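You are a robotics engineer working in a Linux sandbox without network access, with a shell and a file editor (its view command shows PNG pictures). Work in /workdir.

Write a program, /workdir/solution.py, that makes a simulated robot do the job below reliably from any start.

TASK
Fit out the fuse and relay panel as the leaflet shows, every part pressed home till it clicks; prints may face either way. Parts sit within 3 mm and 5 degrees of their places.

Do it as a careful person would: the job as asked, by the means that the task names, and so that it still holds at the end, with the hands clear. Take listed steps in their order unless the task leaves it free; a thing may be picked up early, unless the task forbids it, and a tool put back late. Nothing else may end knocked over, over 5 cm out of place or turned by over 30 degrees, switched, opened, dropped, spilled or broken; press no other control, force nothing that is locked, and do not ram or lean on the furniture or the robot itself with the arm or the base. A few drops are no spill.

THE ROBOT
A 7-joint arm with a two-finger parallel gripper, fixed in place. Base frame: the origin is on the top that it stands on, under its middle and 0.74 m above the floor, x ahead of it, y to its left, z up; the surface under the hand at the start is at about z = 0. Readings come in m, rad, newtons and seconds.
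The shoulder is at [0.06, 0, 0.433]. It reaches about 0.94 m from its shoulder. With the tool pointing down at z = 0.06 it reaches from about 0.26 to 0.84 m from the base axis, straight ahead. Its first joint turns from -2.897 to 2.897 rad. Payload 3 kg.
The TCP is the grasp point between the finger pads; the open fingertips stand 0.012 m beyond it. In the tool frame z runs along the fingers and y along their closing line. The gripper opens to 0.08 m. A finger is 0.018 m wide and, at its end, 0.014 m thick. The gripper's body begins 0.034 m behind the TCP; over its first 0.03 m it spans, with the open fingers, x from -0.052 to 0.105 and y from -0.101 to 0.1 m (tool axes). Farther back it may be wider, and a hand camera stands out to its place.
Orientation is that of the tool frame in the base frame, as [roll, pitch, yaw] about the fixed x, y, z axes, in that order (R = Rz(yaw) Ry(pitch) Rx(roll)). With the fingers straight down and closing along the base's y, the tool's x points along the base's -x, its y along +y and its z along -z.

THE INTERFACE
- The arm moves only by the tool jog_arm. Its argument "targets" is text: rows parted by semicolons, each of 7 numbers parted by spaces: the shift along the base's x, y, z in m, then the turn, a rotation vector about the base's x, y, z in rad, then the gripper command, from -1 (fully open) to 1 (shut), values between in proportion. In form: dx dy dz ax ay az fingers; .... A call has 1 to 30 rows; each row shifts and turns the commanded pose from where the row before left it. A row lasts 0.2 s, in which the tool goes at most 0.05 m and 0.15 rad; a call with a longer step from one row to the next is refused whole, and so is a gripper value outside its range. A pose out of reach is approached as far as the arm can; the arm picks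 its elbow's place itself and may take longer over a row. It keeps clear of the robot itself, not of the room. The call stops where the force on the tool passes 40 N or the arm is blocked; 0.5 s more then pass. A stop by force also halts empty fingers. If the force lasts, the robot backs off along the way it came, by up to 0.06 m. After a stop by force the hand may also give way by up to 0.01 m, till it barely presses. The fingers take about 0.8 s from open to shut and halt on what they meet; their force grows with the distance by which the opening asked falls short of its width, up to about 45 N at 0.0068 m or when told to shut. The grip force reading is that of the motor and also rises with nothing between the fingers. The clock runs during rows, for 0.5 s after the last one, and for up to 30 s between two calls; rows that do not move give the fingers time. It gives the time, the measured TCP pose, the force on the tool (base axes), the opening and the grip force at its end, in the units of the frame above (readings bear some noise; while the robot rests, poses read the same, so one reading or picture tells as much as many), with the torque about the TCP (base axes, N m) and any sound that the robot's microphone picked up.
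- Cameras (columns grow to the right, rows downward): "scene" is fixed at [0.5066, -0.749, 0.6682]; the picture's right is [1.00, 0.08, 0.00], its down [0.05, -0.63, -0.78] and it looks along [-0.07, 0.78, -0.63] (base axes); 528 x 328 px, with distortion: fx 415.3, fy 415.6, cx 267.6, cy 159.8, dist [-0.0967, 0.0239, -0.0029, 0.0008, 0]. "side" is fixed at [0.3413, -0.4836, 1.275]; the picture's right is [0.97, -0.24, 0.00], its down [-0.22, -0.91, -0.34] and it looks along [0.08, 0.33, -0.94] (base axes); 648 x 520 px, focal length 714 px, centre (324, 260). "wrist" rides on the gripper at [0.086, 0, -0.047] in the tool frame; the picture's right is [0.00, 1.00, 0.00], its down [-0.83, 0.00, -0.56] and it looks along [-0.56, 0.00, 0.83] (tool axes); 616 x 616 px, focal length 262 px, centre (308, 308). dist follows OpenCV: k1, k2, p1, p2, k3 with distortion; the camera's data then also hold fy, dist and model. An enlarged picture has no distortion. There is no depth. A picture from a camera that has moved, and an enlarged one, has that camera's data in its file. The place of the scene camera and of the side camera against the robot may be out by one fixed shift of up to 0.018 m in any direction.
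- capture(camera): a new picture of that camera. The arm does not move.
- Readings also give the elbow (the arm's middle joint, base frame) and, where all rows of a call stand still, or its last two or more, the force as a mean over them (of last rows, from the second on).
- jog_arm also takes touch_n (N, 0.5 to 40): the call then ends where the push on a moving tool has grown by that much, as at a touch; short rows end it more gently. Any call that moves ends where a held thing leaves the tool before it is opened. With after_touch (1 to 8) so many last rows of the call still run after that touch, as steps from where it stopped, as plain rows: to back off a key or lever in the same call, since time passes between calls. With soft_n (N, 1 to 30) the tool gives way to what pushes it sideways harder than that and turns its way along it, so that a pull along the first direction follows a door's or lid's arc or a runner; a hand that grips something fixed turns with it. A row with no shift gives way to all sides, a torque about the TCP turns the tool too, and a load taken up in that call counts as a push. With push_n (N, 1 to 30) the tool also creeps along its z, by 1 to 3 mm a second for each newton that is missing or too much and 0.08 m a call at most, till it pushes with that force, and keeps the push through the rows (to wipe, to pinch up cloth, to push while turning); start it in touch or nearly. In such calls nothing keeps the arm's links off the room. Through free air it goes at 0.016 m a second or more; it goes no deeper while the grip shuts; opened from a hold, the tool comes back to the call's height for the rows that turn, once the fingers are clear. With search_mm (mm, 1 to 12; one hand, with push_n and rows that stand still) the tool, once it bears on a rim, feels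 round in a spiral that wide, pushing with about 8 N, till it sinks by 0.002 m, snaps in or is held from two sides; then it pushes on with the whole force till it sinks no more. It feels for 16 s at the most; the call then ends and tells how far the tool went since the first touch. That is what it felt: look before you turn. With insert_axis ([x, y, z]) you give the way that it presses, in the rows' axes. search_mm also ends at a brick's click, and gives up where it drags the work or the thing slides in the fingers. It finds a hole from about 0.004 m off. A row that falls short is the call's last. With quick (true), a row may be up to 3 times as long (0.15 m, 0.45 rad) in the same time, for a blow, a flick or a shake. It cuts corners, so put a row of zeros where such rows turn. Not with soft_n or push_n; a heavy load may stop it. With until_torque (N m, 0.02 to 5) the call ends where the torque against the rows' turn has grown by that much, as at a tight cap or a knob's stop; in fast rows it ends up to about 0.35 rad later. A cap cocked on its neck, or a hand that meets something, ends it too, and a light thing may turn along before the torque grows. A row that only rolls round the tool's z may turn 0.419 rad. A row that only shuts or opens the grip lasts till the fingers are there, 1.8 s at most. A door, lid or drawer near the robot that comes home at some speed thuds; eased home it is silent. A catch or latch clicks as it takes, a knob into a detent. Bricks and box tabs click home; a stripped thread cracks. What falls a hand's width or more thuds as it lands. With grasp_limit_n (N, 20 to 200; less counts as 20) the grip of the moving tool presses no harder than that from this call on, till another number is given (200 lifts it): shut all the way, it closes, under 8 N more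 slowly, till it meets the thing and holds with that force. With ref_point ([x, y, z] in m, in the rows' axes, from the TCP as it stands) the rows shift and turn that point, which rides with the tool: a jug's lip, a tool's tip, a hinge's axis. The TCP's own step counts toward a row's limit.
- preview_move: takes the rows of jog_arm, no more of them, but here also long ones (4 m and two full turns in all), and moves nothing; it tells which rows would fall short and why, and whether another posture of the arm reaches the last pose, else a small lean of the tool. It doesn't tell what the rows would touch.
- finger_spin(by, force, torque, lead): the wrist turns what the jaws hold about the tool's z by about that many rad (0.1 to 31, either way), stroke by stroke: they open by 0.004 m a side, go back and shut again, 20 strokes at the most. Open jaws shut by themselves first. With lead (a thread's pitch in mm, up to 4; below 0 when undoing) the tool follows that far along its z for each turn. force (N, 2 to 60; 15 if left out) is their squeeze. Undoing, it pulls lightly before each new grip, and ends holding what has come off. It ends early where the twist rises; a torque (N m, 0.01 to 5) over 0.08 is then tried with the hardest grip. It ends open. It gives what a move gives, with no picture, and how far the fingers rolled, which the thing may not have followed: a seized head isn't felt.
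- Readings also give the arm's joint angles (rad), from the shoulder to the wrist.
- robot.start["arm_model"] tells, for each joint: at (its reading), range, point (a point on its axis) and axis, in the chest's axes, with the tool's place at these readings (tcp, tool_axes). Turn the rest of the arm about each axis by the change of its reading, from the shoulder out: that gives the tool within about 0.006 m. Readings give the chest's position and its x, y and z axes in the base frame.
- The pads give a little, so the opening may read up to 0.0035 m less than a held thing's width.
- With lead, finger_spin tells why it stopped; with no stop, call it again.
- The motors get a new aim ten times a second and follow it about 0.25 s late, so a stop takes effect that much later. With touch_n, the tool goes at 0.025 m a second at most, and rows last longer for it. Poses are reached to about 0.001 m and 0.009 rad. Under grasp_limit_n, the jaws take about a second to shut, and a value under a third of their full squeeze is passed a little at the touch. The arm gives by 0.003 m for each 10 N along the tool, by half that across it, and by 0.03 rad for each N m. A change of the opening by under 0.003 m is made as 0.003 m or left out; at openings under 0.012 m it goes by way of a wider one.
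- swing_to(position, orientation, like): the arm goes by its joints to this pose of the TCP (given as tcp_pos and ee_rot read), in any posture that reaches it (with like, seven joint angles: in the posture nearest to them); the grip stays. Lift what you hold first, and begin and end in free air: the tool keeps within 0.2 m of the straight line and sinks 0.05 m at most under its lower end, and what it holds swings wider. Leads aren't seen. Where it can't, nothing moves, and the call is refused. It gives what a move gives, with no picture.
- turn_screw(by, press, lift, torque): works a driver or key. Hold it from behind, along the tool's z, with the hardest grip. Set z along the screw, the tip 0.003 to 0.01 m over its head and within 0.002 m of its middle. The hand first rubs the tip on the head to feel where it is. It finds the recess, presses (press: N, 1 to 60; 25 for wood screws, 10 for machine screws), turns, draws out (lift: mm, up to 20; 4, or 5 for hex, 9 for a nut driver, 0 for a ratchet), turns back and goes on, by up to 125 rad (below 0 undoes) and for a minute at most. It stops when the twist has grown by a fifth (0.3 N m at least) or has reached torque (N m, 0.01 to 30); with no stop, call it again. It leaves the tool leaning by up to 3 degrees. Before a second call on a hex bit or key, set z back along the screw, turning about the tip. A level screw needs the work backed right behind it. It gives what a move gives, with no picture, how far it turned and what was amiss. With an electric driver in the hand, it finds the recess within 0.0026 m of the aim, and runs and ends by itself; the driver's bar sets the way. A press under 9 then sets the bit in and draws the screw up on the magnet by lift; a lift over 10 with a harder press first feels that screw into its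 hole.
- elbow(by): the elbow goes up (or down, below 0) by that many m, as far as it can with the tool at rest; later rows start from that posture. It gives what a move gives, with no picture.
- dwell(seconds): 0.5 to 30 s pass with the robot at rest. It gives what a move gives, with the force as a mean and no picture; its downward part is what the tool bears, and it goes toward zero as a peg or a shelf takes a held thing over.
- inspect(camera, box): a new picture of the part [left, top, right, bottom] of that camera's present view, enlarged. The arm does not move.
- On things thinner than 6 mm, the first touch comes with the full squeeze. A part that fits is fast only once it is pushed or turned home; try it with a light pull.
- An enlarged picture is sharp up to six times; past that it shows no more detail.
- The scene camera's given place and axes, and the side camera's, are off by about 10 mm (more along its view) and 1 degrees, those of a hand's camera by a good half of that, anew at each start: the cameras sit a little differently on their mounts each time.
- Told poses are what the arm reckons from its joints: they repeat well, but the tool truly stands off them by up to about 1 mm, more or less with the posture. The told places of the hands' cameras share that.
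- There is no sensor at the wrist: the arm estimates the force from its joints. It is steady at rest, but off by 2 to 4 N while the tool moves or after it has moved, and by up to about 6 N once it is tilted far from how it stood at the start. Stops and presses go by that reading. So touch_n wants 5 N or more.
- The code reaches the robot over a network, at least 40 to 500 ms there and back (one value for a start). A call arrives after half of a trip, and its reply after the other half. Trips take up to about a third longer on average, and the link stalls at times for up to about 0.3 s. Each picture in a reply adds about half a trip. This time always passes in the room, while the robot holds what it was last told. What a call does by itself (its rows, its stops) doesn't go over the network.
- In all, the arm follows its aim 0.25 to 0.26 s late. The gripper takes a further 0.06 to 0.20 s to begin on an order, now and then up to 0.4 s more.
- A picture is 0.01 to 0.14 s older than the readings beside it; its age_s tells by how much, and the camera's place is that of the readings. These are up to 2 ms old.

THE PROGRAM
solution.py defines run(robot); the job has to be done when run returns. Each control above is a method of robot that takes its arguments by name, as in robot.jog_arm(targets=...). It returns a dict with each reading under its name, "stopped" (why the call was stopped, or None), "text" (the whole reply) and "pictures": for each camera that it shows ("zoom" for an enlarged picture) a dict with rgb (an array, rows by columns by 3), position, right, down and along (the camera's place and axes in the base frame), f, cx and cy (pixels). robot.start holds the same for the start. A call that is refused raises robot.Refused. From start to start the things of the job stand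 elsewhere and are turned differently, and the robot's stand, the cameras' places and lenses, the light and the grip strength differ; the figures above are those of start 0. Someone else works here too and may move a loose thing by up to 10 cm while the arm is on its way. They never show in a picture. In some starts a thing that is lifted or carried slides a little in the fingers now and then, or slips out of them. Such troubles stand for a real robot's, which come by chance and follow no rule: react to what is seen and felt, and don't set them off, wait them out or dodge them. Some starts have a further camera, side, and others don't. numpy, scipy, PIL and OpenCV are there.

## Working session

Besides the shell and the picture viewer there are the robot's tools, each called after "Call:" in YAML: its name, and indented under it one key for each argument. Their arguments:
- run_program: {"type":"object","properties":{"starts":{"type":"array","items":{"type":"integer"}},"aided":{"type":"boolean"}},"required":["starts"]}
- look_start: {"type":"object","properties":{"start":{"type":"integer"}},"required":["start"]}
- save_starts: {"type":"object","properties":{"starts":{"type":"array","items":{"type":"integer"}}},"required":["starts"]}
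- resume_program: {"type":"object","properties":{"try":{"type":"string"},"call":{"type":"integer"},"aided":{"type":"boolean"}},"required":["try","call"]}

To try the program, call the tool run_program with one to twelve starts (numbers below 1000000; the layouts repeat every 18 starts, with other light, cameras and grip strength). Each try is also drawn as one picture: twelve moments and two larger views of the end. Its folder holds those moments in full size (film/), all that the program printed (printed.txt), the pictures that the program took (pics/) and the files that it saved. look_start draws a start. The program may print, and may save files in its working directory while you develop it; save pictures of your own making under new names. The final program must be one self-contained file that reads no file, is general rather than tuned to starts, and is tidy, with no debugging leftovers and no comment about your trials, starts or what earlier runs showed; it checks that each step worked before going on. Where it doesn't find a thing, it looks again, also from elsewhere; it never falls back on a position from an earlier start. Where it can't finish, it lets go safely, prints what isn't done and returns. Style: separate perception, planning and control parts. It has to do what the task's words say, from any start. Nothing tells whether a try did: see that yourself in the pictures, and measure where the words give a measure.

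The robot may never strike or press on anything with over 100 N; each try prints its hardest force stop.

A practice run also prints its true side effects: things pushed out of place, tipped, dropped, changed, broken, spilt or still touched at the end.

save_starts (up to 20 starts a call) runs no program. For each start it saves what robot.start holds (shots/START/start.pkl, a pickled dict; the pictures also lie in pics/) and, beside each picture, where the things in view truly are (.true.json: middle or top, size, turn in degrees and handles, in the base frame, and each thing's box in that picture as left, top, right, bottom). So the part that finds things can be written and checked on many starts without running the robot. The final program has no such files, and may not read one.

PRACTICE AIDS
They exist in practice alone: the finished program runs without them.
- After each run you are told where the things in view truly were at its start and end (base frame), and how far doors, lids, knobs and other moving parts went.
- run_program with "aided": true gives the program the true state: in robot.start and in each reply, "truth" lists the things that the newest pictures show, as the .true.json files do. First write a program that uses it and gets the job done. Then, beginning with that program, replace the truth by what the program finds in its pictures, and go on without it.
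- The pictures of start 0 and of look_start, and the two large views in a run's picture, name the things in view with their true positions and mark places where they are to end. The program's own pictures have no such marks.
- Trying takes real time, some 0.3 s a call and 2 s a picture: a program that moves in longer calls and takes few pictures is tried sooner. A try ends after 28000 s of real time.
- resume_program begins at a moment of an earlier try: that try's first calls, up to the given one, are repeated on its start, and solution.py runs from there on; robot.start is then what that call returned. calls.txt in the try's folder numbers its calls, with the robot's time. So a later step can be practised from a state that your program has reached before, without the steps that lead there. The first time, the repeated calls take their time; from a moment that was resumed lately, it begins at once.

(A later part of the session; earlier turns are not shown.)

```bash
cd /workdir && wc -l dev/src/*.py dev/*.py && cat dev/src/00_head.py dev/src/10_geometry.py dev/src/15_shape.py dev/src/20_kit.py
```

```text
    14 dev/src/00_head.py
   148 dev/src/10_geometry.py
    75 dev/src/15_shape.py
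   104 dev/src/20_kit.py
   159 dev/src/30_view.py
   119 dev/src/32_scene.py
   250 dev/src/34_fit.py
   141 dev/src/36_survey.py
    50 dev/src/40_bench.py
   143 dev/src/50_arm.py
    42 dev/src/55_views.py
   238 dev/src/60_holds.py
    94 dev/src/70_driver.py
   181 dev/src/75_looking.py
   174 dev/src/80_handling.py
     9 dev/src/90_job.py
    52 dev/ba.py
    19 dev/brief.py
     8 dev/build.py
    66 dev/collect.py
    18 dev/collect2.py
    41 dev/data.py
     6 dev/ed.py
    21 dev/exp_map.py
    18 dev/exp_spike.py
    32 dev/exp_tip.py
    83 dev/explib.py
     8 dev/hard.py
     7 dev/hooks.py
    20 dev/kin0.py
    14 dev/mont.py
    27 dev/ortho.py
  1971 dev/sol.py
    40 dev/sv.py
    37 dev/t_all.py
    24 dev/t_assign.py
    28 dev/t_avg.py
    11 dev/t_cand.py
    46 dev/t_dims.py
    42 dev/t_fit.py
    13 dev/t_large.py
    12 dev/t_leaf.py
    18 dev/t_pad.py
    28 dev/t_plan.py
    24 dev/t_settle.py
    16 dev/t_shake.py
    17 dev/t_stand.py
    34 dev/t_survey.py
    89 dev/tail.py
  4831 total
"""Fits out the fuse and relay panel."""
import copy
import itertools

import cv2
import numpy as np
from numpy.linalg import inv, norm
from scipy import ndimage
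from scipy.optimize import least_squares
from scipy.spatial import ConvexHull
from scipy.spatial.transform import Rotation

MM = 0.001
DEG = np.pi / 180
# ======================================================================================
# Geometry
# ======================================================================================

X, Y, Z = np.eye(3)
CORNERS = np.array(list(itertools.product((-1, 1), repeat=3)), float)


def unit(v):
    v = np.asarray(v, float)
    return v / np.linalg.norm(v, axis=-1, keepdims=True)


def pose(place=(0, 0, 0), axes=np.eye(3)):
    """A 4 x 4 pose, or a stack of them."""
    place, axes = np.asarray(place, float), np.asarray(axes, float)
    result = np.zeros(np.broadcast_shapes(place.shape[:-1], axes.shape[:-2]) + (4, 4))
    result[..., :3, :3], result[..., :3, 3], result[..., 3, 3] = axes, place, 1
    return result


def turn(vector):
    """The pose that turns by a rotation vector, or a stack of them."""
    vector = np.asarray(vector, float)
    axes = Rotation.from_rotvec(vector.reshape(-1, 3)).as_matrix()
    return pose(axes=axes.reshape(vector.shape[:-1] + (3, 3)))


def flat_pose(x, y, yaw, z=0.0):
    return pose((x, y, z)) @ turn(Z * yaw)


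def raised(frame, height):
    return pose(Z * height) @ frame


def nudged(frame, step):
    """The frame after a shift step[:3] and a turn step[3:], both in its own axes."""
    step = np.asarray(step, float)
    return frame @ pose(step[..., :3]) @ turn(step[..., 3:])


def apply(frame, points):
    return points @ np.swapaxes(frame[..., :3, :3], -1, -2) + frame[..., None, :3, 3]


def difference(goal, frame):
    """The shift and the rotation vector, in base axes, that take frame to goal."""
    spin = goal[..., :3, :3] @ np.swapaxes(frame[..., :3, :3], -1, -2)
    return goal[..., :3, 3] - frame[..., :3, 3], Rotation.from_matrix(spin).as_rotvec()


def swing_between(start, end):
    """The rotation vector of the shortest turn from one direction to another."""
    across = np.cross(unit(start), unit(end))
    return across / max(norm(across), 1e-9) * np.arctan2(norm(across), unit(start) @ unit(end))


def heading(vector):
    return np.arctan2(vector[..., 1], vector[..., 0])


def wrapped(angle):
    return (angle + np.pi) % (2 * np.pi) - np.pi


class Boxes:
    """A set of oriented boxes."""

    def __init__(self, frames=(), halves=()):
        self.frames = np.array(frames, float).reshape(-1, 4, 4)
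        self.halves = np.array(halves, float).reshape(-1, 3)

    @classmethod
    def spanning(cls, *spans):
        """Boxes along the axes, each given as x0, x1, y0, y1, z0, z1 in millimetres."""
        spans = np.array(spans, float).reshape(-1, 3, 2) * MM
        return cls(pose(spans.mean(2)), np.abs(spans[..., 1] - spans[..., 0]) / 2)

    def __add__(self, other):
        return Boxes(np.concatenate([self.frames, other.frames]),
                     np.concatenate([self.halves, other.halves]))

    def __getitem__(self, which):
        return Boxes(self.frames[which], self.halves[which])

    def __len__(self):
        return len(self.halves)

    def at(self, frame):
        return Boxes(frame @ self.frames, self.halves)

    def grown(self, margin):
        return Boxes(self.frames, self.halves + margin)

    def corners(self):
        return apply(self.frames, CORNERS * self.halves[:, None])

    def distances(self, points):
        """From each of the points (..., 3) to each box."""
        local = np.einsum('...i,mij->...mj', points, self.frames[:, :3, :3], optimize=True)
        local -= np.einsum('mi,mij->mj', self.frames[:, :3, 3], self.frames[:, :3, :3])
        return np.linalg.norm(np.maximum(np.abs(local) - self.halves, 0), axis=-1)

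    def near(self, place, reach):
        return self[self.distances(place) < reach]

    def crossings(self, points, rays):
        """How far along each ray its line enters and leaves each box; it enters later if it misses."""
        axes = self.frames[:, :3, :3].transpose(1, 0, 2).reshape(3, -1)
        local = (points @ axes).reshape(len(points), len(self), 3) - np.einsum(
            'mi,mij->mj', self.frames[:, :3, 3], self.frames[:, :3, :3])
        slope = 1 / ((rays @ axes).reshape(len(rays), len(self), 3) + 1e-12)
        middle, spread = -local * slope, self.halves * np.abs(slope)
        return (middle - spread).max(axis=2), (middle + spread).min(axis=2)

    def block(self, points, rays):
        """Which of the rays from the points meet a box."""
        enter, leave = self.crossings(points, rays)
        return np.any((enter < leave) & (leave > 0), axis=1)

    def clearance(self, body, frames, horizon=0.03):
        """The least gap between these boxes and the boxes of body, at each of its frames."""
        if len(frames) > 300:
            return np.concatenate([self.clearance(body, some, horizon) for some in np.array_split(frames, 2)])
        moved = frames[:, None] @ body.frames
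        result = np.full(len(frames), horizon)
        radius = np.linalg.norm(body.halves, axis=1)
        n, k, m = np.nonzero(self.distances(moved[..., :3, 3]) - radius[:, None] < horizon)
        np.minimum.at(result, n, box_gaps(moved[n, k], body.halves[k], self.frames[m], self.halves[m]))
        return result


def box_gaps(frame_a, half_a, frame_b, half_b):
    """The widest gap along a separating axis for pairs of boxes; below zero where they overlap."""
    back = np.swapaxes(frame_a[:, :3, :3], 1, 2)
    spin = back @ frame_b[:, :3, :3]
    shift = np.einsum('nij,nj->ni', back, frame_b[:, :3, 3] - frame_a[:, :3, 3])
    size = np.abs(spin)
    faces_a = np.abs(shift) - half_a - np.einsum('nij,nj->ni', size, half_b)
    faces_b = np.abs(np.einsum('ni,nij->nj', shift, spin)) - half_b - np.einsum('ni,nij->nj', half_a, size)
    one, two = [1, 2, 0], [2, 0, 1]
    edges = (np.abs(shift[:, two, None] * spin[:, one] - shift[:, one, None] * spin[:, two])
             - half_a[:, one, None] * size[:, two] - half_a[:, two, None] * size[:, one]
             - half_b[:, None, one] * size[:, :, two] - half_b[:, None, two] * size[:, :, one])
    sine = np.sqrt(np.maximum(1 - spin ** 2, 1e-12))
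    edges = np.where(sine > 0.02, edges / sine, -1).reshape(-1, 9)
    return np.concatenate([faces_a, faces_b, edges], axis=1).max(axis=1)
class Shape:
    """A thing made of convex pieces, each given by its corners, and points along their edges."""

    def __init__(self, body, pins=(), spacing=2 * MM):
        pieces = [*body, *pins]
        hulls = [ConvexHull(corners) for corners in pieces]
        self.planes = [np.unique(hull.equations.round(7), axis=0) for hull in hulls]
        self.solid = Boxes.spanning(*[np.transpose([hull.min_bound, hull.max_bound]) / MM for hull in hulls])
        self.body, self.corners = self.solid[:len(body)], np.concatenate(pieces)
        low, high = np.concatenate(body).min(axis=0), np.concatenate(body).max(axis=0)
        self.size, self.middle = high - low, (low + high) / 2
        rows = [(*row, n >= len(body)) for n, hull in enumerate(hulls) for row in edge_points(hull, spacing)]
        points, _, ones, twos, _ = map(np.array, zip(*rows))
        probes = points + unit(ones + twos) * 0.15 * MM
        free = np.all([np.any(probes @ planes[:, :3].T + planes[:, 3] > 0, axis=1) for planes in self.planes], axis=0)
        self.points, self.alongs, self.ones, self.twos, self.on_pin = (np.array(item)[free] for item in zip(*rows))
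        self.sharp = (np.sum(self.ones * self.twos, axis=1) < 0.9) & ~self.on_pin

    def bearing(self, axis):
        """The middle and the half sides of the patch that a finger bears on, as it closes along an axis."""
        heights = self.corners @ np.abs(axis)
        patch = self.corners[heights < heights.min() + 0.6 * MM]
        return (patch.max(axis=0) + patch.min(axis=0)) / 2, np.maximum(np.ptp(patch, axis=0) / 2, 1.2 * MM)

    def edges(self, eye):
        """The edges seen from an eye: places, directions along and across, which are outlines, which pins."""
        rays = unit(eye - self.points)
        one, two = np.sum(self.ones * rays, axis=1) > 0, np.sum(self.twos * rays, axis=1) > 0
        seen = np.flatnonzero(((one != two) | (one & self.sharp)) & (np.abs(np.sum(self.alongs * rays, axis=1)) < 0.93))
        rays, places, alongs = rays[seen], self.points[seen], self.alongs[seen]
        outward, across = unit(self.ones + self.twos)[seen], unit(np.cross(alongs, rays))
        across *= np.sign(np.sum(across * outward, axis=1))[:, None]
        rim = (one != two)[seen]
        probes = places + (across * rim[:, None] + outward) * 0.1 * MM
        bare = np.ones(len(seen), bool)
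        for planes in self.planes:
            slope = rays @ planes[:, :3].T + 1e-12
            reach = -(probes @ planes[:, :3].T + planes[:, 3]) / slope
            enter, leave = np.where(slope < 0, reach, -1).max(axis=1), np.where(slope > 0, reach, 1).min(axis=1)
            rim &= enter > leave
            bare &= (enter > leave) | (leave < 0)
        return places[bare], alongs[bare], across[bare], rim[bare], self.on_pin[seen][bare]


def edge_points(hull, spacing):
    """Points on a hull's edges, each with the edge's direction and the normals of its two faces."""
    normals = hull.equations[:, :3]
    for face, corner in np.ndindex(len(normals), 3):
        other = hull.neighbors[face, corner]
        if face < other and normals[face] @ normals[other] < 0.999:
            a, b = hull.points[np.delete(hull.simplices[face], corner)]
            count = int(norm(b - a) / spacing + 0.3)
            for n in range(count):
                yield a + (b - a) * (n + 0.5) / count, unit(b - a), normals[face], normals[other]


def cuboid(width, depth, low, high, x=0.0, y=0.0):
    """Corners, from sizes in millimetres."""
    return (CORNERS * [width, depth, high - low] / 2 + [x, y, (low + high) / 2]) * MM


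def bevelled(width, depth, low, high, bevel):
    return np.concatenate([cuboid(width, depth - 2 * bevel, low + bevel, high - bevel),
                           cuboid(width - 2 * bevel, depth, low + bevel, high - bevel),
                           cuboid(width - 2 * bevel, depth - 2 * bevel, low, high)])


def blade(width, length, x, y):
    return np.concatenate([cuboid(width, 0.7, 2 - length, 0, x, y), cuboid(width - 1.7, 0.7, -length, 0, x, y)])


def turned(*rings):
    """Corners of a round piece, from the radius and the height of each ring in millimetres."""
    angles = np.arange(24) * np.pi / 12
    return np.array([(r * np.cos(a), r * np.sin(a), z) for r, z in rings for a in angles]) * MM
# ======================================================================================
# The kit. The panel's frame lies on the table under its middle; x runs along the fuse
# row toward the test port and y toward the relay row.
# ======================================================================================

DECK = 35 * MM

# The white words on the panel: where their ink is centred, and its spread along x and y.
LABELS = np.array([
    (-72.45, 11.56, 5.34, 1.16), (-33.93, 11.46, 4.31, 1.04), (5.98, 8.34, 5.76, 1.11),
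    (58.80, 10.49, 8.08, 1.17), (51.65, -33.05, 5.50, 1.23), (78.74, -33.81, 3.96, 1.22),
    (-73.12, -46.43, 2.54, 1.98), (-54.18, -45.81, 2.00, 2.09), (-35.21, -46.12, 2.53, 2.07),
    (-16.29, -46.25, 2.66, 2.05), (2.89, -46.25, 2.86, 2.03), (21.67, -46.18, 2.96, 2.00)]) * MM

PANEL = Boxes.spanning(
    (-111.5, 111.5, -62, 62, 0, 8), (-93.7, 93.7, -51.8, 51.8, 0, 35), (-82.5, 31.5, -36, -10, 0, 37.3),
    (-87, -57, 15, 41, 0, 45.5), (-49, -19, 15, 41, 0, 45.5), (-10, 22, 12, 44, 0, 45.5),
    (33, 85, 14, 42, 0, 45.5), (40, 64, -29.5, -10.5, 0, 45.5),
    (94, 110, -42, 58, 0, 22), (56, 100, 50, 67, 0, 28),
    *[(x - 5, x + 5, y - 5, y + 5, 0, 13) for x in (-104, 104) for y in (-54, 54)])

# The leaflet's frame lies under the middle of its foot.
PAGE = Shape([apply(turn(-X * 29 * DEG), cuboid(421, 2, 3, 304, y=1))], (), 12 * MM)
LEAFLET = Boxes.spanning((-213, 213, -2, 170, 0, 306)).at(turn(-X * 29 * DEG))

BOARDS = [Shape([cuboid(170, 140, 0, 8)] + [cuboid(*size, 7.5, height, *place) for size, place in holders], (), 6 * MM)
          for height, holders in (
              (17, [((11.5, 23.3), (x, y)) for x in (-55, 0, 55) for y in (-1, -45)]),
              (19, [((47.6, 23.6), (-40, 36)), ((27.6, 27.6), (50, 36)), ((15.5, 15.5), (8, 0)),
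                    ((25.6, 21.6), (-55, -42)), ((19.6, 14.6), (0, -42)), ((25.6, 21.6), (55, -42))]))]


class Kind:
    """A part of the kit. Its frame lies where its pins leave it, with z toward its head.

    It meets its socket at the height entry over its home, and is let go at the height proud.
    """

    def __init__(self, name, shape, hue, home, entry, proud, faintest):
        self.name, self.shape, self.hue, self.faintest = name, shape, np.array(hue), faintest
        self.entry, self.proud = entry * MM, proud * MM
        self.home = flat_pose(home[0] * MM, home[1] * MM, home[3] * DEG, home[2] * MM)


def block(width, depth, height, blades, bevel=1.0):
    """A relay or the like, with blades at these places across its depth."""
    return Shape([bevelled(width, depth, 0, height, bevel)], [blade(6.3, 9, 0, y) for y in blades], 2.5 * MM)


FUSE = Shape([bevelled(19.1, 5, 9.7, 12.5, 0.5), bevelled(18.4, 4.2, 0, 10.2, 0.5)],
             [blade(5.3, 6.5, x, 0) for x in (-4.65, 4.65)], 1.6 * MM)
RELAY = block(24, 20, 28, (-4.8, 4.8))
BUNG = Shape([turned((8.5, 0), (8.5, 11.1), (7, 13.3)), turned((4.5, 0), (4.5, -6.5), (3.3, -8))], (), 1.5 * MM)
COVER = Shape([cuboid(121, 33, 0, 20)], (), 4 * MM)

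# In the order of the leaflet's steps, the fuses of each step from the middle of the row outward,
# which leaves the leaning hand room. A hue is log(red / green) and log(blue / green), less the table's.
KIT = [
    Kind('20 A fuse', FUSE, (0.2, -2.0), (-35, -23, 36.2, 90), 7.6, 4, 0.28),
    Kind('10 A fuse', FUSE, (1.41, -0.01), (-54, -23, 36.2, 90), 7.6, 4, 0.28),
    Kind('5 A fuse', FUSE, (0.08, -0.16), (-73, -23, 36.2, 90), 7.6, 4, 0.28),
    Kind('15 A fuse', FUSE, (-0.68, 0.84), (-16, -23, 36.2, 90), 7.6, 4, 0.28),
    Kind('7.5 A fuse', FUSE, (0.38, -0.35), (3, -23, 36.2, 90), 7.6, 4, 0.28),
    Kind('30 A fuse', FUSE, (-1.01, -0.49), (22, -23, 36.2, 90), 7.6, 4, 0.28),
    Kind('fuse cover', COVER, (-0.08, 0.11), (-25.5, -23, 35, 0), 14, 1, 0.07),
    Kind('starter relay', RELAY, (0.77, -0.97), (-72, 28, 35, 0), 10.5, 5, 0.2),
    Kind('lamp relay', RELAY, (-0.06, 0.14), (-34, 28, 35, 0), 10.5, 5, 0.13),
    Kind('flasher unit', block(26, 26, 34, (-5.8, 5.8), 1.5), (-0.02, 0.08), (6, 28, 35, 0), 10.5, 5, 0.13),
    Kind('ignition unit', block(46, 22, 42, (-4.6, 0, 4.6)), (-0.6, 0.81), (59, 28, 35, 0), 10.5, 5, 0.22),
    Kind('diode block', block(18, 13, 26, (-2.85, 2.85)), (-0.95, -0.47), (52, -20, 35, 0), 10.5, 5, 0.22),
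    Kind('test port bung', BUNG, (1.2, 0.02), (79, -20, 35, 0), 8, 4, 0.25)]
GREY = np.array([-0.06, 0.14])


def middle(shape, frame):
    return frame[..., :3, :3] @ shape.middle + frame[..., :3, 3]


def moved(shape, frame, move):
    """A shape's pose after a move about its middle, in its own axes."""
    return nudged(frame @ pose(shape.middle), move) @ pose(-shape.middle)


def squared(shape, frame):
    """The same pose, with a round part rolled so that its x is level."""
    return frame @ turn(Z * (heading(frame[2, :2]) - np.pi / 2)) if shape is BUNG else frame


def underside(shape, frame):
    return apply(frame, shape.corners)[:, 2].min()


def lowered(shape, frame, floor):
    return pose(Z * (floor - underside(shape, frame))) @ frame


def laid(shape, frame, floor):
    """The pose nearest to a given one at which a shape rests on a level floor."""
    frame = squared(shape, frame)
    up = frame[2, :3]
    face = np.sign(up) * (np.arange(3) == np.abs(up).argmax())
    if shape is FUSE and face[1]:
        face = face + 0.042 * Z
    return lowered(shape, moved(shape, frame, [0, 0, 0, *swing_between(face, up)]), floor)
```

```bash
cd /workdir && cat dev/src/60_holds.py dev/src/70_driver.py
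```

```text
# ======================================================================================
# Planning: how to take a part and where to put it
# ======================================================================================

PAD_STEP = 0.75 * MM
PAD = np.array([(x + 0.5, 0, z + 0.5) for x in range(-12, 12) for z in range(-8, 16)]) * PAD_STEP
TIP_HEIGHTS = np.array([0.8, 1.6, 3, 4.5, 6, 9, 13, 19, 27]) * MM
MARGIN = 0.6 * MM
LET_GO = 4 * MM
HOVER = 0.11


def lean_of(tool):
    return np.arctan2(norm(tool[:2, 2]), -tool[2, 2])


def hand_at_work(opening, shut_to=None):
    return PALM.grown(np.array([[3], [3], [0.8], [3], [3]]) * MM) + fingers(opening, shut_to)


def grasps(shape, frame, closing, lean, step, heights):
    """Tool poses in a part's frame that close along one of its axes, and the cost of each.

    The tool comes from above, with its tips at the heights over the part's underside,
    and leans so that its camera rises.
    """
    down = unit(-frame[2, :3] * (1 - np.abs(closing)))
    ahead = np.cross(closing, down)
    axes = np.transpose([ahead * np.cos(lean) - down * np.sin(lean), closing, down * np.cos(lean) + ahead * np.sin(lean)])
    corners = shape.corners - shape.middle
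    reach, bottom = min((corners @ ahead).max(), 25 * MM) + 15 * MM, (corners @ down).max()
    depths = bottom - heights[heights < np.ptp(corners @ down)] - 9 * MM * abs(np.sin(lean)) - 12 * MM * np.cos(lean)
    places = (np.arange(-reach, reach, step)[:, None, None] * ahead + depths[:, None] * down).reshape(-1, 3) + shape.middle
    if closing[2]:
        places[:, 2] = (shape.corners[:, 2].min() + shape.corners[:, 2].max()) / 2
    pads = places[:, None] + PAD @ axes.T
    centre, halves = shape.bearing(closing)
    bears = np.all((np.abs(pads - centre) < halves) | (closing != 0), axis=2)
    area = bears.sum(axis=1) * PAD_STEP ** 2
    lever = np.abs(np.sum((pads - shape.middle) @ ahead * bears, axis=1)) / np.maximum(bears.sum(axis=1), 1)
    enough = area >= (0.55 * 4 * halves[0] * halves[1] if closing[2] else 8 * MM ** 2)
    costs = 12 * MM / np.sqrt(area + 1e-9) + 25 * lever
    return pose(places[enough], axes), costs[enough]


class Hold:
    """A grasp on a part: the tool's pose in the part's frame and where it takes it, and the part's goal."""

    def __init__(self, local, tool, width, opening, goal, cost):
        self.local, self.tool, self.width, self.opening, self.goal, self.cost = local, tool, width, opening, goal, cost
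        self.take = self.leave = self.rest = self.held = None


class Approach:
    """A straight way to a pose of the tool, from a posture in free air."""

    def __init__(self, tool, hover, joints, cost):
        self.tool, self.hover, self.joints, self.cost = tool, hover, joints, cost
        self.back = unit(hover[:3, 3] - tool[:3, 3])


def approaches(arm, tools, hand, obstacles, joints_now, upright=False):
    """The best approach to each of the tool poses, or None: from above between the fingers, or else along them."""
    found = [None] * len(tools)
    index, joints = arm.postures(tools)
    above = unit(Z - tools[:, :3, 1] * tools[:, 2:3, 1])
    for extra, backs in ((0, above), (0.5, -tools[:, :3, 2]))[:1 if upright else 2]:
        way = pose(backs[:, None] * np.array([0, 0.1, 0.25, 0.45, 0.7, 1])[:, None] * HOVER) @ tools[:, None]
        gaps = obstacles.clearance(hand, way.reshape(-1, 4, 4)).reshape(len(tools), -1)
        free = ((gaps.min(axis=1) > 0) & (gaps[:, -1] > 0.008))[index]
        if not free.any():
            continue
        lows = joints[free]
        highs, reached = arm.solve(way[index[free], -1], lows)
        reached &= np.minimum(arm.clearance(lows, obstacles), arm.clearance(highs, obstacles)) > 0.008
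        costs = (extra + 0.5 * np.maximum(arm.strain(lows), arm.strain(highs))
                 + 0.1 * norm(highs - joints_now, axis=1) + 0.5 * np.maximum(np.abs(highs - lows).max(axis=1) - 0.5, 0))
        for n, high, cost in zip(index[free][reached], highs[reached], costs[reached]):
            if found[n] is None or cost < found[n].cost:
                found[n] = Approach(tools[n], way[n, -1], high, cost)
    return found


def lies_well(shape, frame):
    """Whether a part rests on a face from which it can be fitted."""
    up = frame[2, :3]
    return up[2] > 0.9 if shape is COVER else abs(up[1]) > 0.9 if shape is FUSE else abs(up[2]) < 0.1


def releases(shape, frame, closing, floor):
    """Poses at which a part may be let go, each with the pose in which it then lies well.

    One that stands on end is also let go past its tipping point.
    """
    rests_ = [laid(shape, frame @ turn(closing * quarter * np.pi / 2), floor) for quarter in (0, 1, -1)]
    found = [(rest, rest) for rest in rests_ if lies_well(shape, rest)]
    upright = rests_[0]
    for axis in [] if lies_well(shape, upright) else np.concatenate([np.eye(3), -np.eye(3)]):
        fallen = laid(shape, upright @ turn(axis * np.pi / 2), floor)
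        if lies_well(shape, fallen):
            tipping = np.arctan2(*(np.abs(one[2, :3]) @ shape.size for one in (fallen, upright)))
            for angle in tipping + np.array([5, 25]) * DEG:
                found.append((lowered(shape, upright @ turn(axis * angle), floor), fallen))
    return found


class Planner:
    """Finds holds that the hand and the arm have room for, both where a part lies and at its goal."""

    def __init__(self, arm, bench, joints):
        self.arm, self.bench, self.joints = arm, bench, joints

    def holds(self, kind, frame, as_if, closing, leans, heights, step, goals, here, there):
        """The best hold for each lean and goal; as_if is the pose that the part takes as the fingers close."""
        shape, found = kind.shape, []
        width = np.ptp(apply(frame, shape.corners) @ as_if[:3, :3] @ closing)
        here = here.near(frame[:3, 3], 0.2)
        for lean in np.array(leans) * DEG:
            local, costs = grasps(shape, as_if, closing, lean, step, heights)
            if not len(local):
                continue
            wide, narrow = (here.clearance(hand_at_work(width + play, width), as_if @ local, 0.005) >= MARGIN
                            for play in (7 * MM, 4 * MM))
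            costs = np.where(narrow & (shape.solid.clearance(PALM, local) > 3 * MM), costs + 0.4 * ~wide, np.inf)
            for goal in goals:
                if np.isfinite(costs.min()) and lean_of(goal @ local[0]) < 56 * DEG:
                    room = there.near(goal[:3, 3], 0.2).clearance(hand_at_work(width + LET_GO, width), goal @ local, 0.005)
                    total = np.where(room < MARGIN, np.inf, costs)
                    n = total.argmin()
                    if np.isfinite(total[n]):
                        opening = width + (7 * MM if wide[n] else 4 * MM)
                        found.append(Hold(local[n], as_if @ local[n], width, opening, goal, total[n]))
        return found

    def reachable(self, holds, here):
        """Those of the holds that the arm can take, cheapest first."""
        for opening in {hold.opening for hold in holds}:
            some = [hold for hold in holds if hold.opening == opening]
            tools = np.array([hold.tool for hold in some])
            for hold, take in zip(some, approaches(self.arm, tools, hand_at_work(opening), here, self.joints)):
                hold.take = take
        return sorted((hold for hold in holds if hold.take), key=lambda hold: hold.cost + hold.take.cost)

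    def fitting_holds(self, kind, frame, here):
        """Holds in which a part can be turned upright and started in its place."""
        shape, start, up = kind.shape, pose(Z * kind.proud) @ self.bench.home(kind), frame[2, :3]
        goals = [start @ turn(Z * yaw) for yaw in np.linspace(0, 2 * np.pi, 12 if shape is BUNG else 2, endpoint=False)]
        there = self.bench.obstacles(kind)
        if up[2] > 0.9:
            holds = [hold for closing in (Y, -Y) for hold in self.holds(
                kind, frame, frame, closing, (-15, 0, 15, 30, 45), TIP_HEIGHTS[1:], 5 * MM, goals, here, there)]
            for hold in holds:
                hold.cost += 1.5 * lean_of(hold.local)
            return holds
        if not lies_well(shape, frame) or norm(difference(laid(shape, frame, 0), frame)[1]) > DEG:
            return []
        closing = np.cross(np.round(up), Z)
        return self.holds(kind, frame, frame, closing, (44, 47, 50, 52), TIP_HEIGHTS[:1], 0.5 * MM, goals, here, there)

    def fit(self, kind):
        """The best hold that takes a part to its place; or None."""
        here = self.bench.obstacles(kind)
        holds = self.reachable(self.fitting_holds(kind, self.bench.parts[kind], here), here)
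        for hold in holds[:16]:
            hold.leave, = approaches(self.arm, (hold.goal @ hold.local)[None], hand_at_work(hold.width), here,
                                     hold.take.joints, upright=True)
        return min((hold for hold in holds if hold.leave), default=None,
                   key=lambda hold: hold.cost + hold.take.cost + hold.leave.cost)

    def moving_holds(self, kind, frame, here, skews):
        """Holds in which a part can be laid on a bare table; the fingers may turn it a little as they close."""
        shape, table = kind.shape, self.bench.room()[:1]
        found = []
        for axis, skew in itertools.product(np.eye(3), skews):
            along = frame[:3, :3] @ axis
            if abs(along[2]) > 0.75 or np.ptp(shape.corners @ axis) > 0.07:
                continue
            slopes = {np.clip(np.arcsin(along[2]), -limit, limit).round(2) for limit in (25 * DEG, 10 * DEG, 0)}
            for slope, side in itertools.product(slopes, (1, -1)):
                wanted = turn(Z * (heading(along) + skew * DEG))[:3, :3] @ [np.cos(slope), 0, np.sin(slope)]
                twist = swing_between(axis, wanted @ frame[:3, :3])
                as_if = moved(shape, frame, [0, 0, 0, *twist])
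                pairs = releases(shape, as_if, axis, self.bench.panel[2, 3] + MM)
                for hold in self.holds(kind, frame, as_if, side * axis, (-30, -15, 0, 15, 30, 42, 52), TIP_HEIGHTS, 2.5 * MM,
                                       [goal for goal, _ in pairs], here, table):
                    hold.rest = next(rest for goal, rest in pairs if goal is hold.goal)
                    hold.cost += (1.5 * axis[2] + 4 * norm(twist) + 0.7 * lean_of(hold.tool)
                                  + 0.7 * lean_of(hold.goal @ hold.local) + (hold.rest is not hold.goal))
                    found.append(hold)
        return found

    def move(self, kind):
        """The best hold that takes a part to a free spot from which it can be fitted; or None."""
        frame, here = self.bench.parts[kind], self.bench.obstacles(kind)
        for skews in ((0,), (-15, 15), (-30, 30)):
            for hold in self.reachable(self.moving_holds(kind, frame, here, skews), here)[:6]:
                if self.choose_spot(kind, hold, here):
                    return hold
        return None

    def choose_spot(self, kind, hold, here):
        """Puts the goal of a hold where there is room to set the part down and to take it again."""
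        shape, bench = kind.shape, self.bench
        goal, rest = (pose(-middle(shape, frame) * [1, 1, 0]) @ frame for frame in (hold.goal, hold.rest))
        rest = pose(-Z * MM) @ rest
        again = Planner(self.arm, bench.cleared(), self.joints).fitting_holds(kind, rest, bench.room()[:1])
        if not again:
            return False
        again = min(again, key=lambda other: other.cost)
        places = np.array([bench.place(x, y) * [1, 1, 0] for x in np.arange(-0.3, 0.31, 0.05) for y in np.arange(-0.28, -0.1, 0.04)])
        spots = (pose(places)[:, None] @ turn(Z * np.arange(8)[:, None] * np.pi / 4)).reshape(-1, 4, 4)
        things = here[1:]
        hands = [(hand_at_work(hold.opening), spots @ goal @ hold.local), (hand_at_work(again.opening), spots @ again.tool)]
        room = np.min([things.clearance(shape.solid, spots @ rest) - 0.015] + [things.clearance(*hand) for hand in hands], axis=0)
        wrists = hands[1][1][:, :3, 3] - 0.2 * hands[1][1][:, :3, 2]
        costs = (8 * np.abs(norm(wrists[:, :2] - self.arm.shoulder[:2], axis=1) - 0.42)
                 + norm(spots[:, :2, 3] - hold.tool[:2, 3], axis=1)
                 + 0.3 * norm(difference(hands[0][1], hold.tool)[1], axis=1)
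                 + 0.5 * norm(unit(hands[1][1][:, :2, 2] + 1e-9) - unit(spots[:, :2, 3]), axis=1))
        order = [n for n in np.argsort(costs) if room[n] > 0.01][:40]
        if not order:
            return False
        downs, ups = (approaches(self.arm, tools[order], hand, here, hold.take.joints, upright=True) for hand, tools in hands)
        options = [(costs[n] + down.cost + up.cost, n, down) for n, down, up in zip(order, downs, ups) if down and up]
        if options:
            _, n, hold.leave = min(options)
            hold.goal, hold.rest = spots[n] @ goal, spots[n] @ rest
        return bool(options)

    def press(self, kind):
        """The approach of the shut fingertips to the top of a part that is home; or None."""
        top = self.bench.home(kind) @ pose(Z * (kind.shape.corners[:, 2].max() + 13.5 * MM))
        tools = top @ turn(Z * np.arange(4)[:, None] * np.pi / 2) @ turn(X * np.pi)
        ways = approaches(self.arm, tools, hand_at_work(0), self.bench.obstacles(kind), self.joints, upright=True)
        way = min(filter(None, ways), key=lambda one: one.cost, default=None)
        if way:
            way.tool = pose(-Z * 1.5 * MM) @ way.tool
        return way
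# ======================================================================================
# Control: the robot's calls
# ======================================================================================

class Trouble(Exception):
    """A step did not work out."""


class Driver:
    """Moves the robot and keeps its latest readings."""

    def __init__(self, robot):
        self.robot = robot
        self.mount = Mount()
        self.command = -1.0
        self.clicks = 0
        self.note(robot.start)
        self.aim = self.tool
        self.mount.note(self.tool, View(robot.start['pictures']['wrist']).told)

    def note(self, reply):
        self.reply = reply
        self.tool = pose(reply['tcp_pos'], Rotation.from_euler('xyz', reply['ee_rot']).as_matrix())
        self.joints = np.array(reply['joint angles'])
        self.force = np.array(reply['ft_force'])
        self.opening = reply['grip_width']
        heard = [line for line in reply['text'].splitlines() if line.startswith('heard')]
        self.clicks += any('snap' in line or 'click' in line for line in heard)

    def swing(self, goal, joints):
        angles = Rotation.from_matrix(goal[:3, :3]).as_euler('xyz')
        try:
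            self.note(self.robot.swing_to(position=goal[:3, 3].tolist(), orientation=angles.tolist(),
                                          like=joints.tolist()))
        except self.robot.Refused as refusal:
            raise Trouble(f'the arm refused a swing: {refusal}')
        if not self.settle(goal):
            raise Trouble('a swing was stopped')

    def follow(self, *legs, **options):
        """Go straight from goal to goal, each given with its longest step a row; tells whether the tool got there."""
        rows, start = [], self.aim
        for goal, step in legs:
            shift, spin = difference(goal, start)
            count = int(np.ceil(max(norm(shift) / step, norm(spin) / 0.1, 1)))
            rows += [' '.join(f'{value:.6f}' for value in (*shift / count, *spin / count, self.command))] * count
            start = goal
        for done in range(0, len(rows), 30):
            self.note(self.robot.jog_arm(targets=';'.join(rows[done:done + 30]), **options))
            if self.reply['stopped']:
                break
        return self.settle(start)

    def glide(self, goal, step=0.025, **options):
        return self.follow((goal, step), **options)

    def feel(self, near, goal, force):
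        """Go to a pose near a goal and creep on; tells whether the tool met that force on the way."""
        return not self.follow((near, 5 * MM), (goal, 1.2 * MM), touch_n=force)

    def withdraw(self, way):
        """Back out along an approach, slowly at first."""
        return self.follow((pose(way.back * 0.015) @ self.aim, 5 * MM), (way.hover, 0.025))

    def settle(self, goal):
        arrived = not self.reply['stopped'] and 'out of reach' not in self.reply['text']
        self.aim = goal if arrived else self.tool
        return arrived

    def grip(self, opening, limit=200):
        command = float(np.clip(1 - opening / 0.04, -1, 1))
        if command != self.command:
            self.command = command
            self.glide(self.aim, grasp_limit_n=limit)

    def look(self):
        return self.wrist_view(self.robot.capture(camera='wrist')['pictures']['wrist'])

    def zoom(self, place, radius):
        """An enlarged picture of a ball round a place."""
        whole = View(self.robot.start['pictures']['wrist'], self.mount)
        whole.told = self.tool @ self.mount.told()
        size = len(whole.rgb)
        local = apply(inv(whole.frame), place[None])[0]
        half = np.clip(whole.focal[0] * radius * norm(local) / local[2] ** 2, size / 12, size / 2)
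        column, row = np.clip(whole.project(place), half, size - half)
        box = [int(column - half), int(row - half), int(column - half) + int(2 * half), int(row - half) + int(2 * half)]
        return self.wrist_view(self.robot.inspect(camera='wrist', box=box)['pictures']['zoom'])

    def wrist_view(self, picture):
        view = View(picture, self.mount)
        self.mount.note(self.tool, view.told)
        view.tool, view.opening = view.told @ inv(self.mount.told()), self.opening
        return view
```

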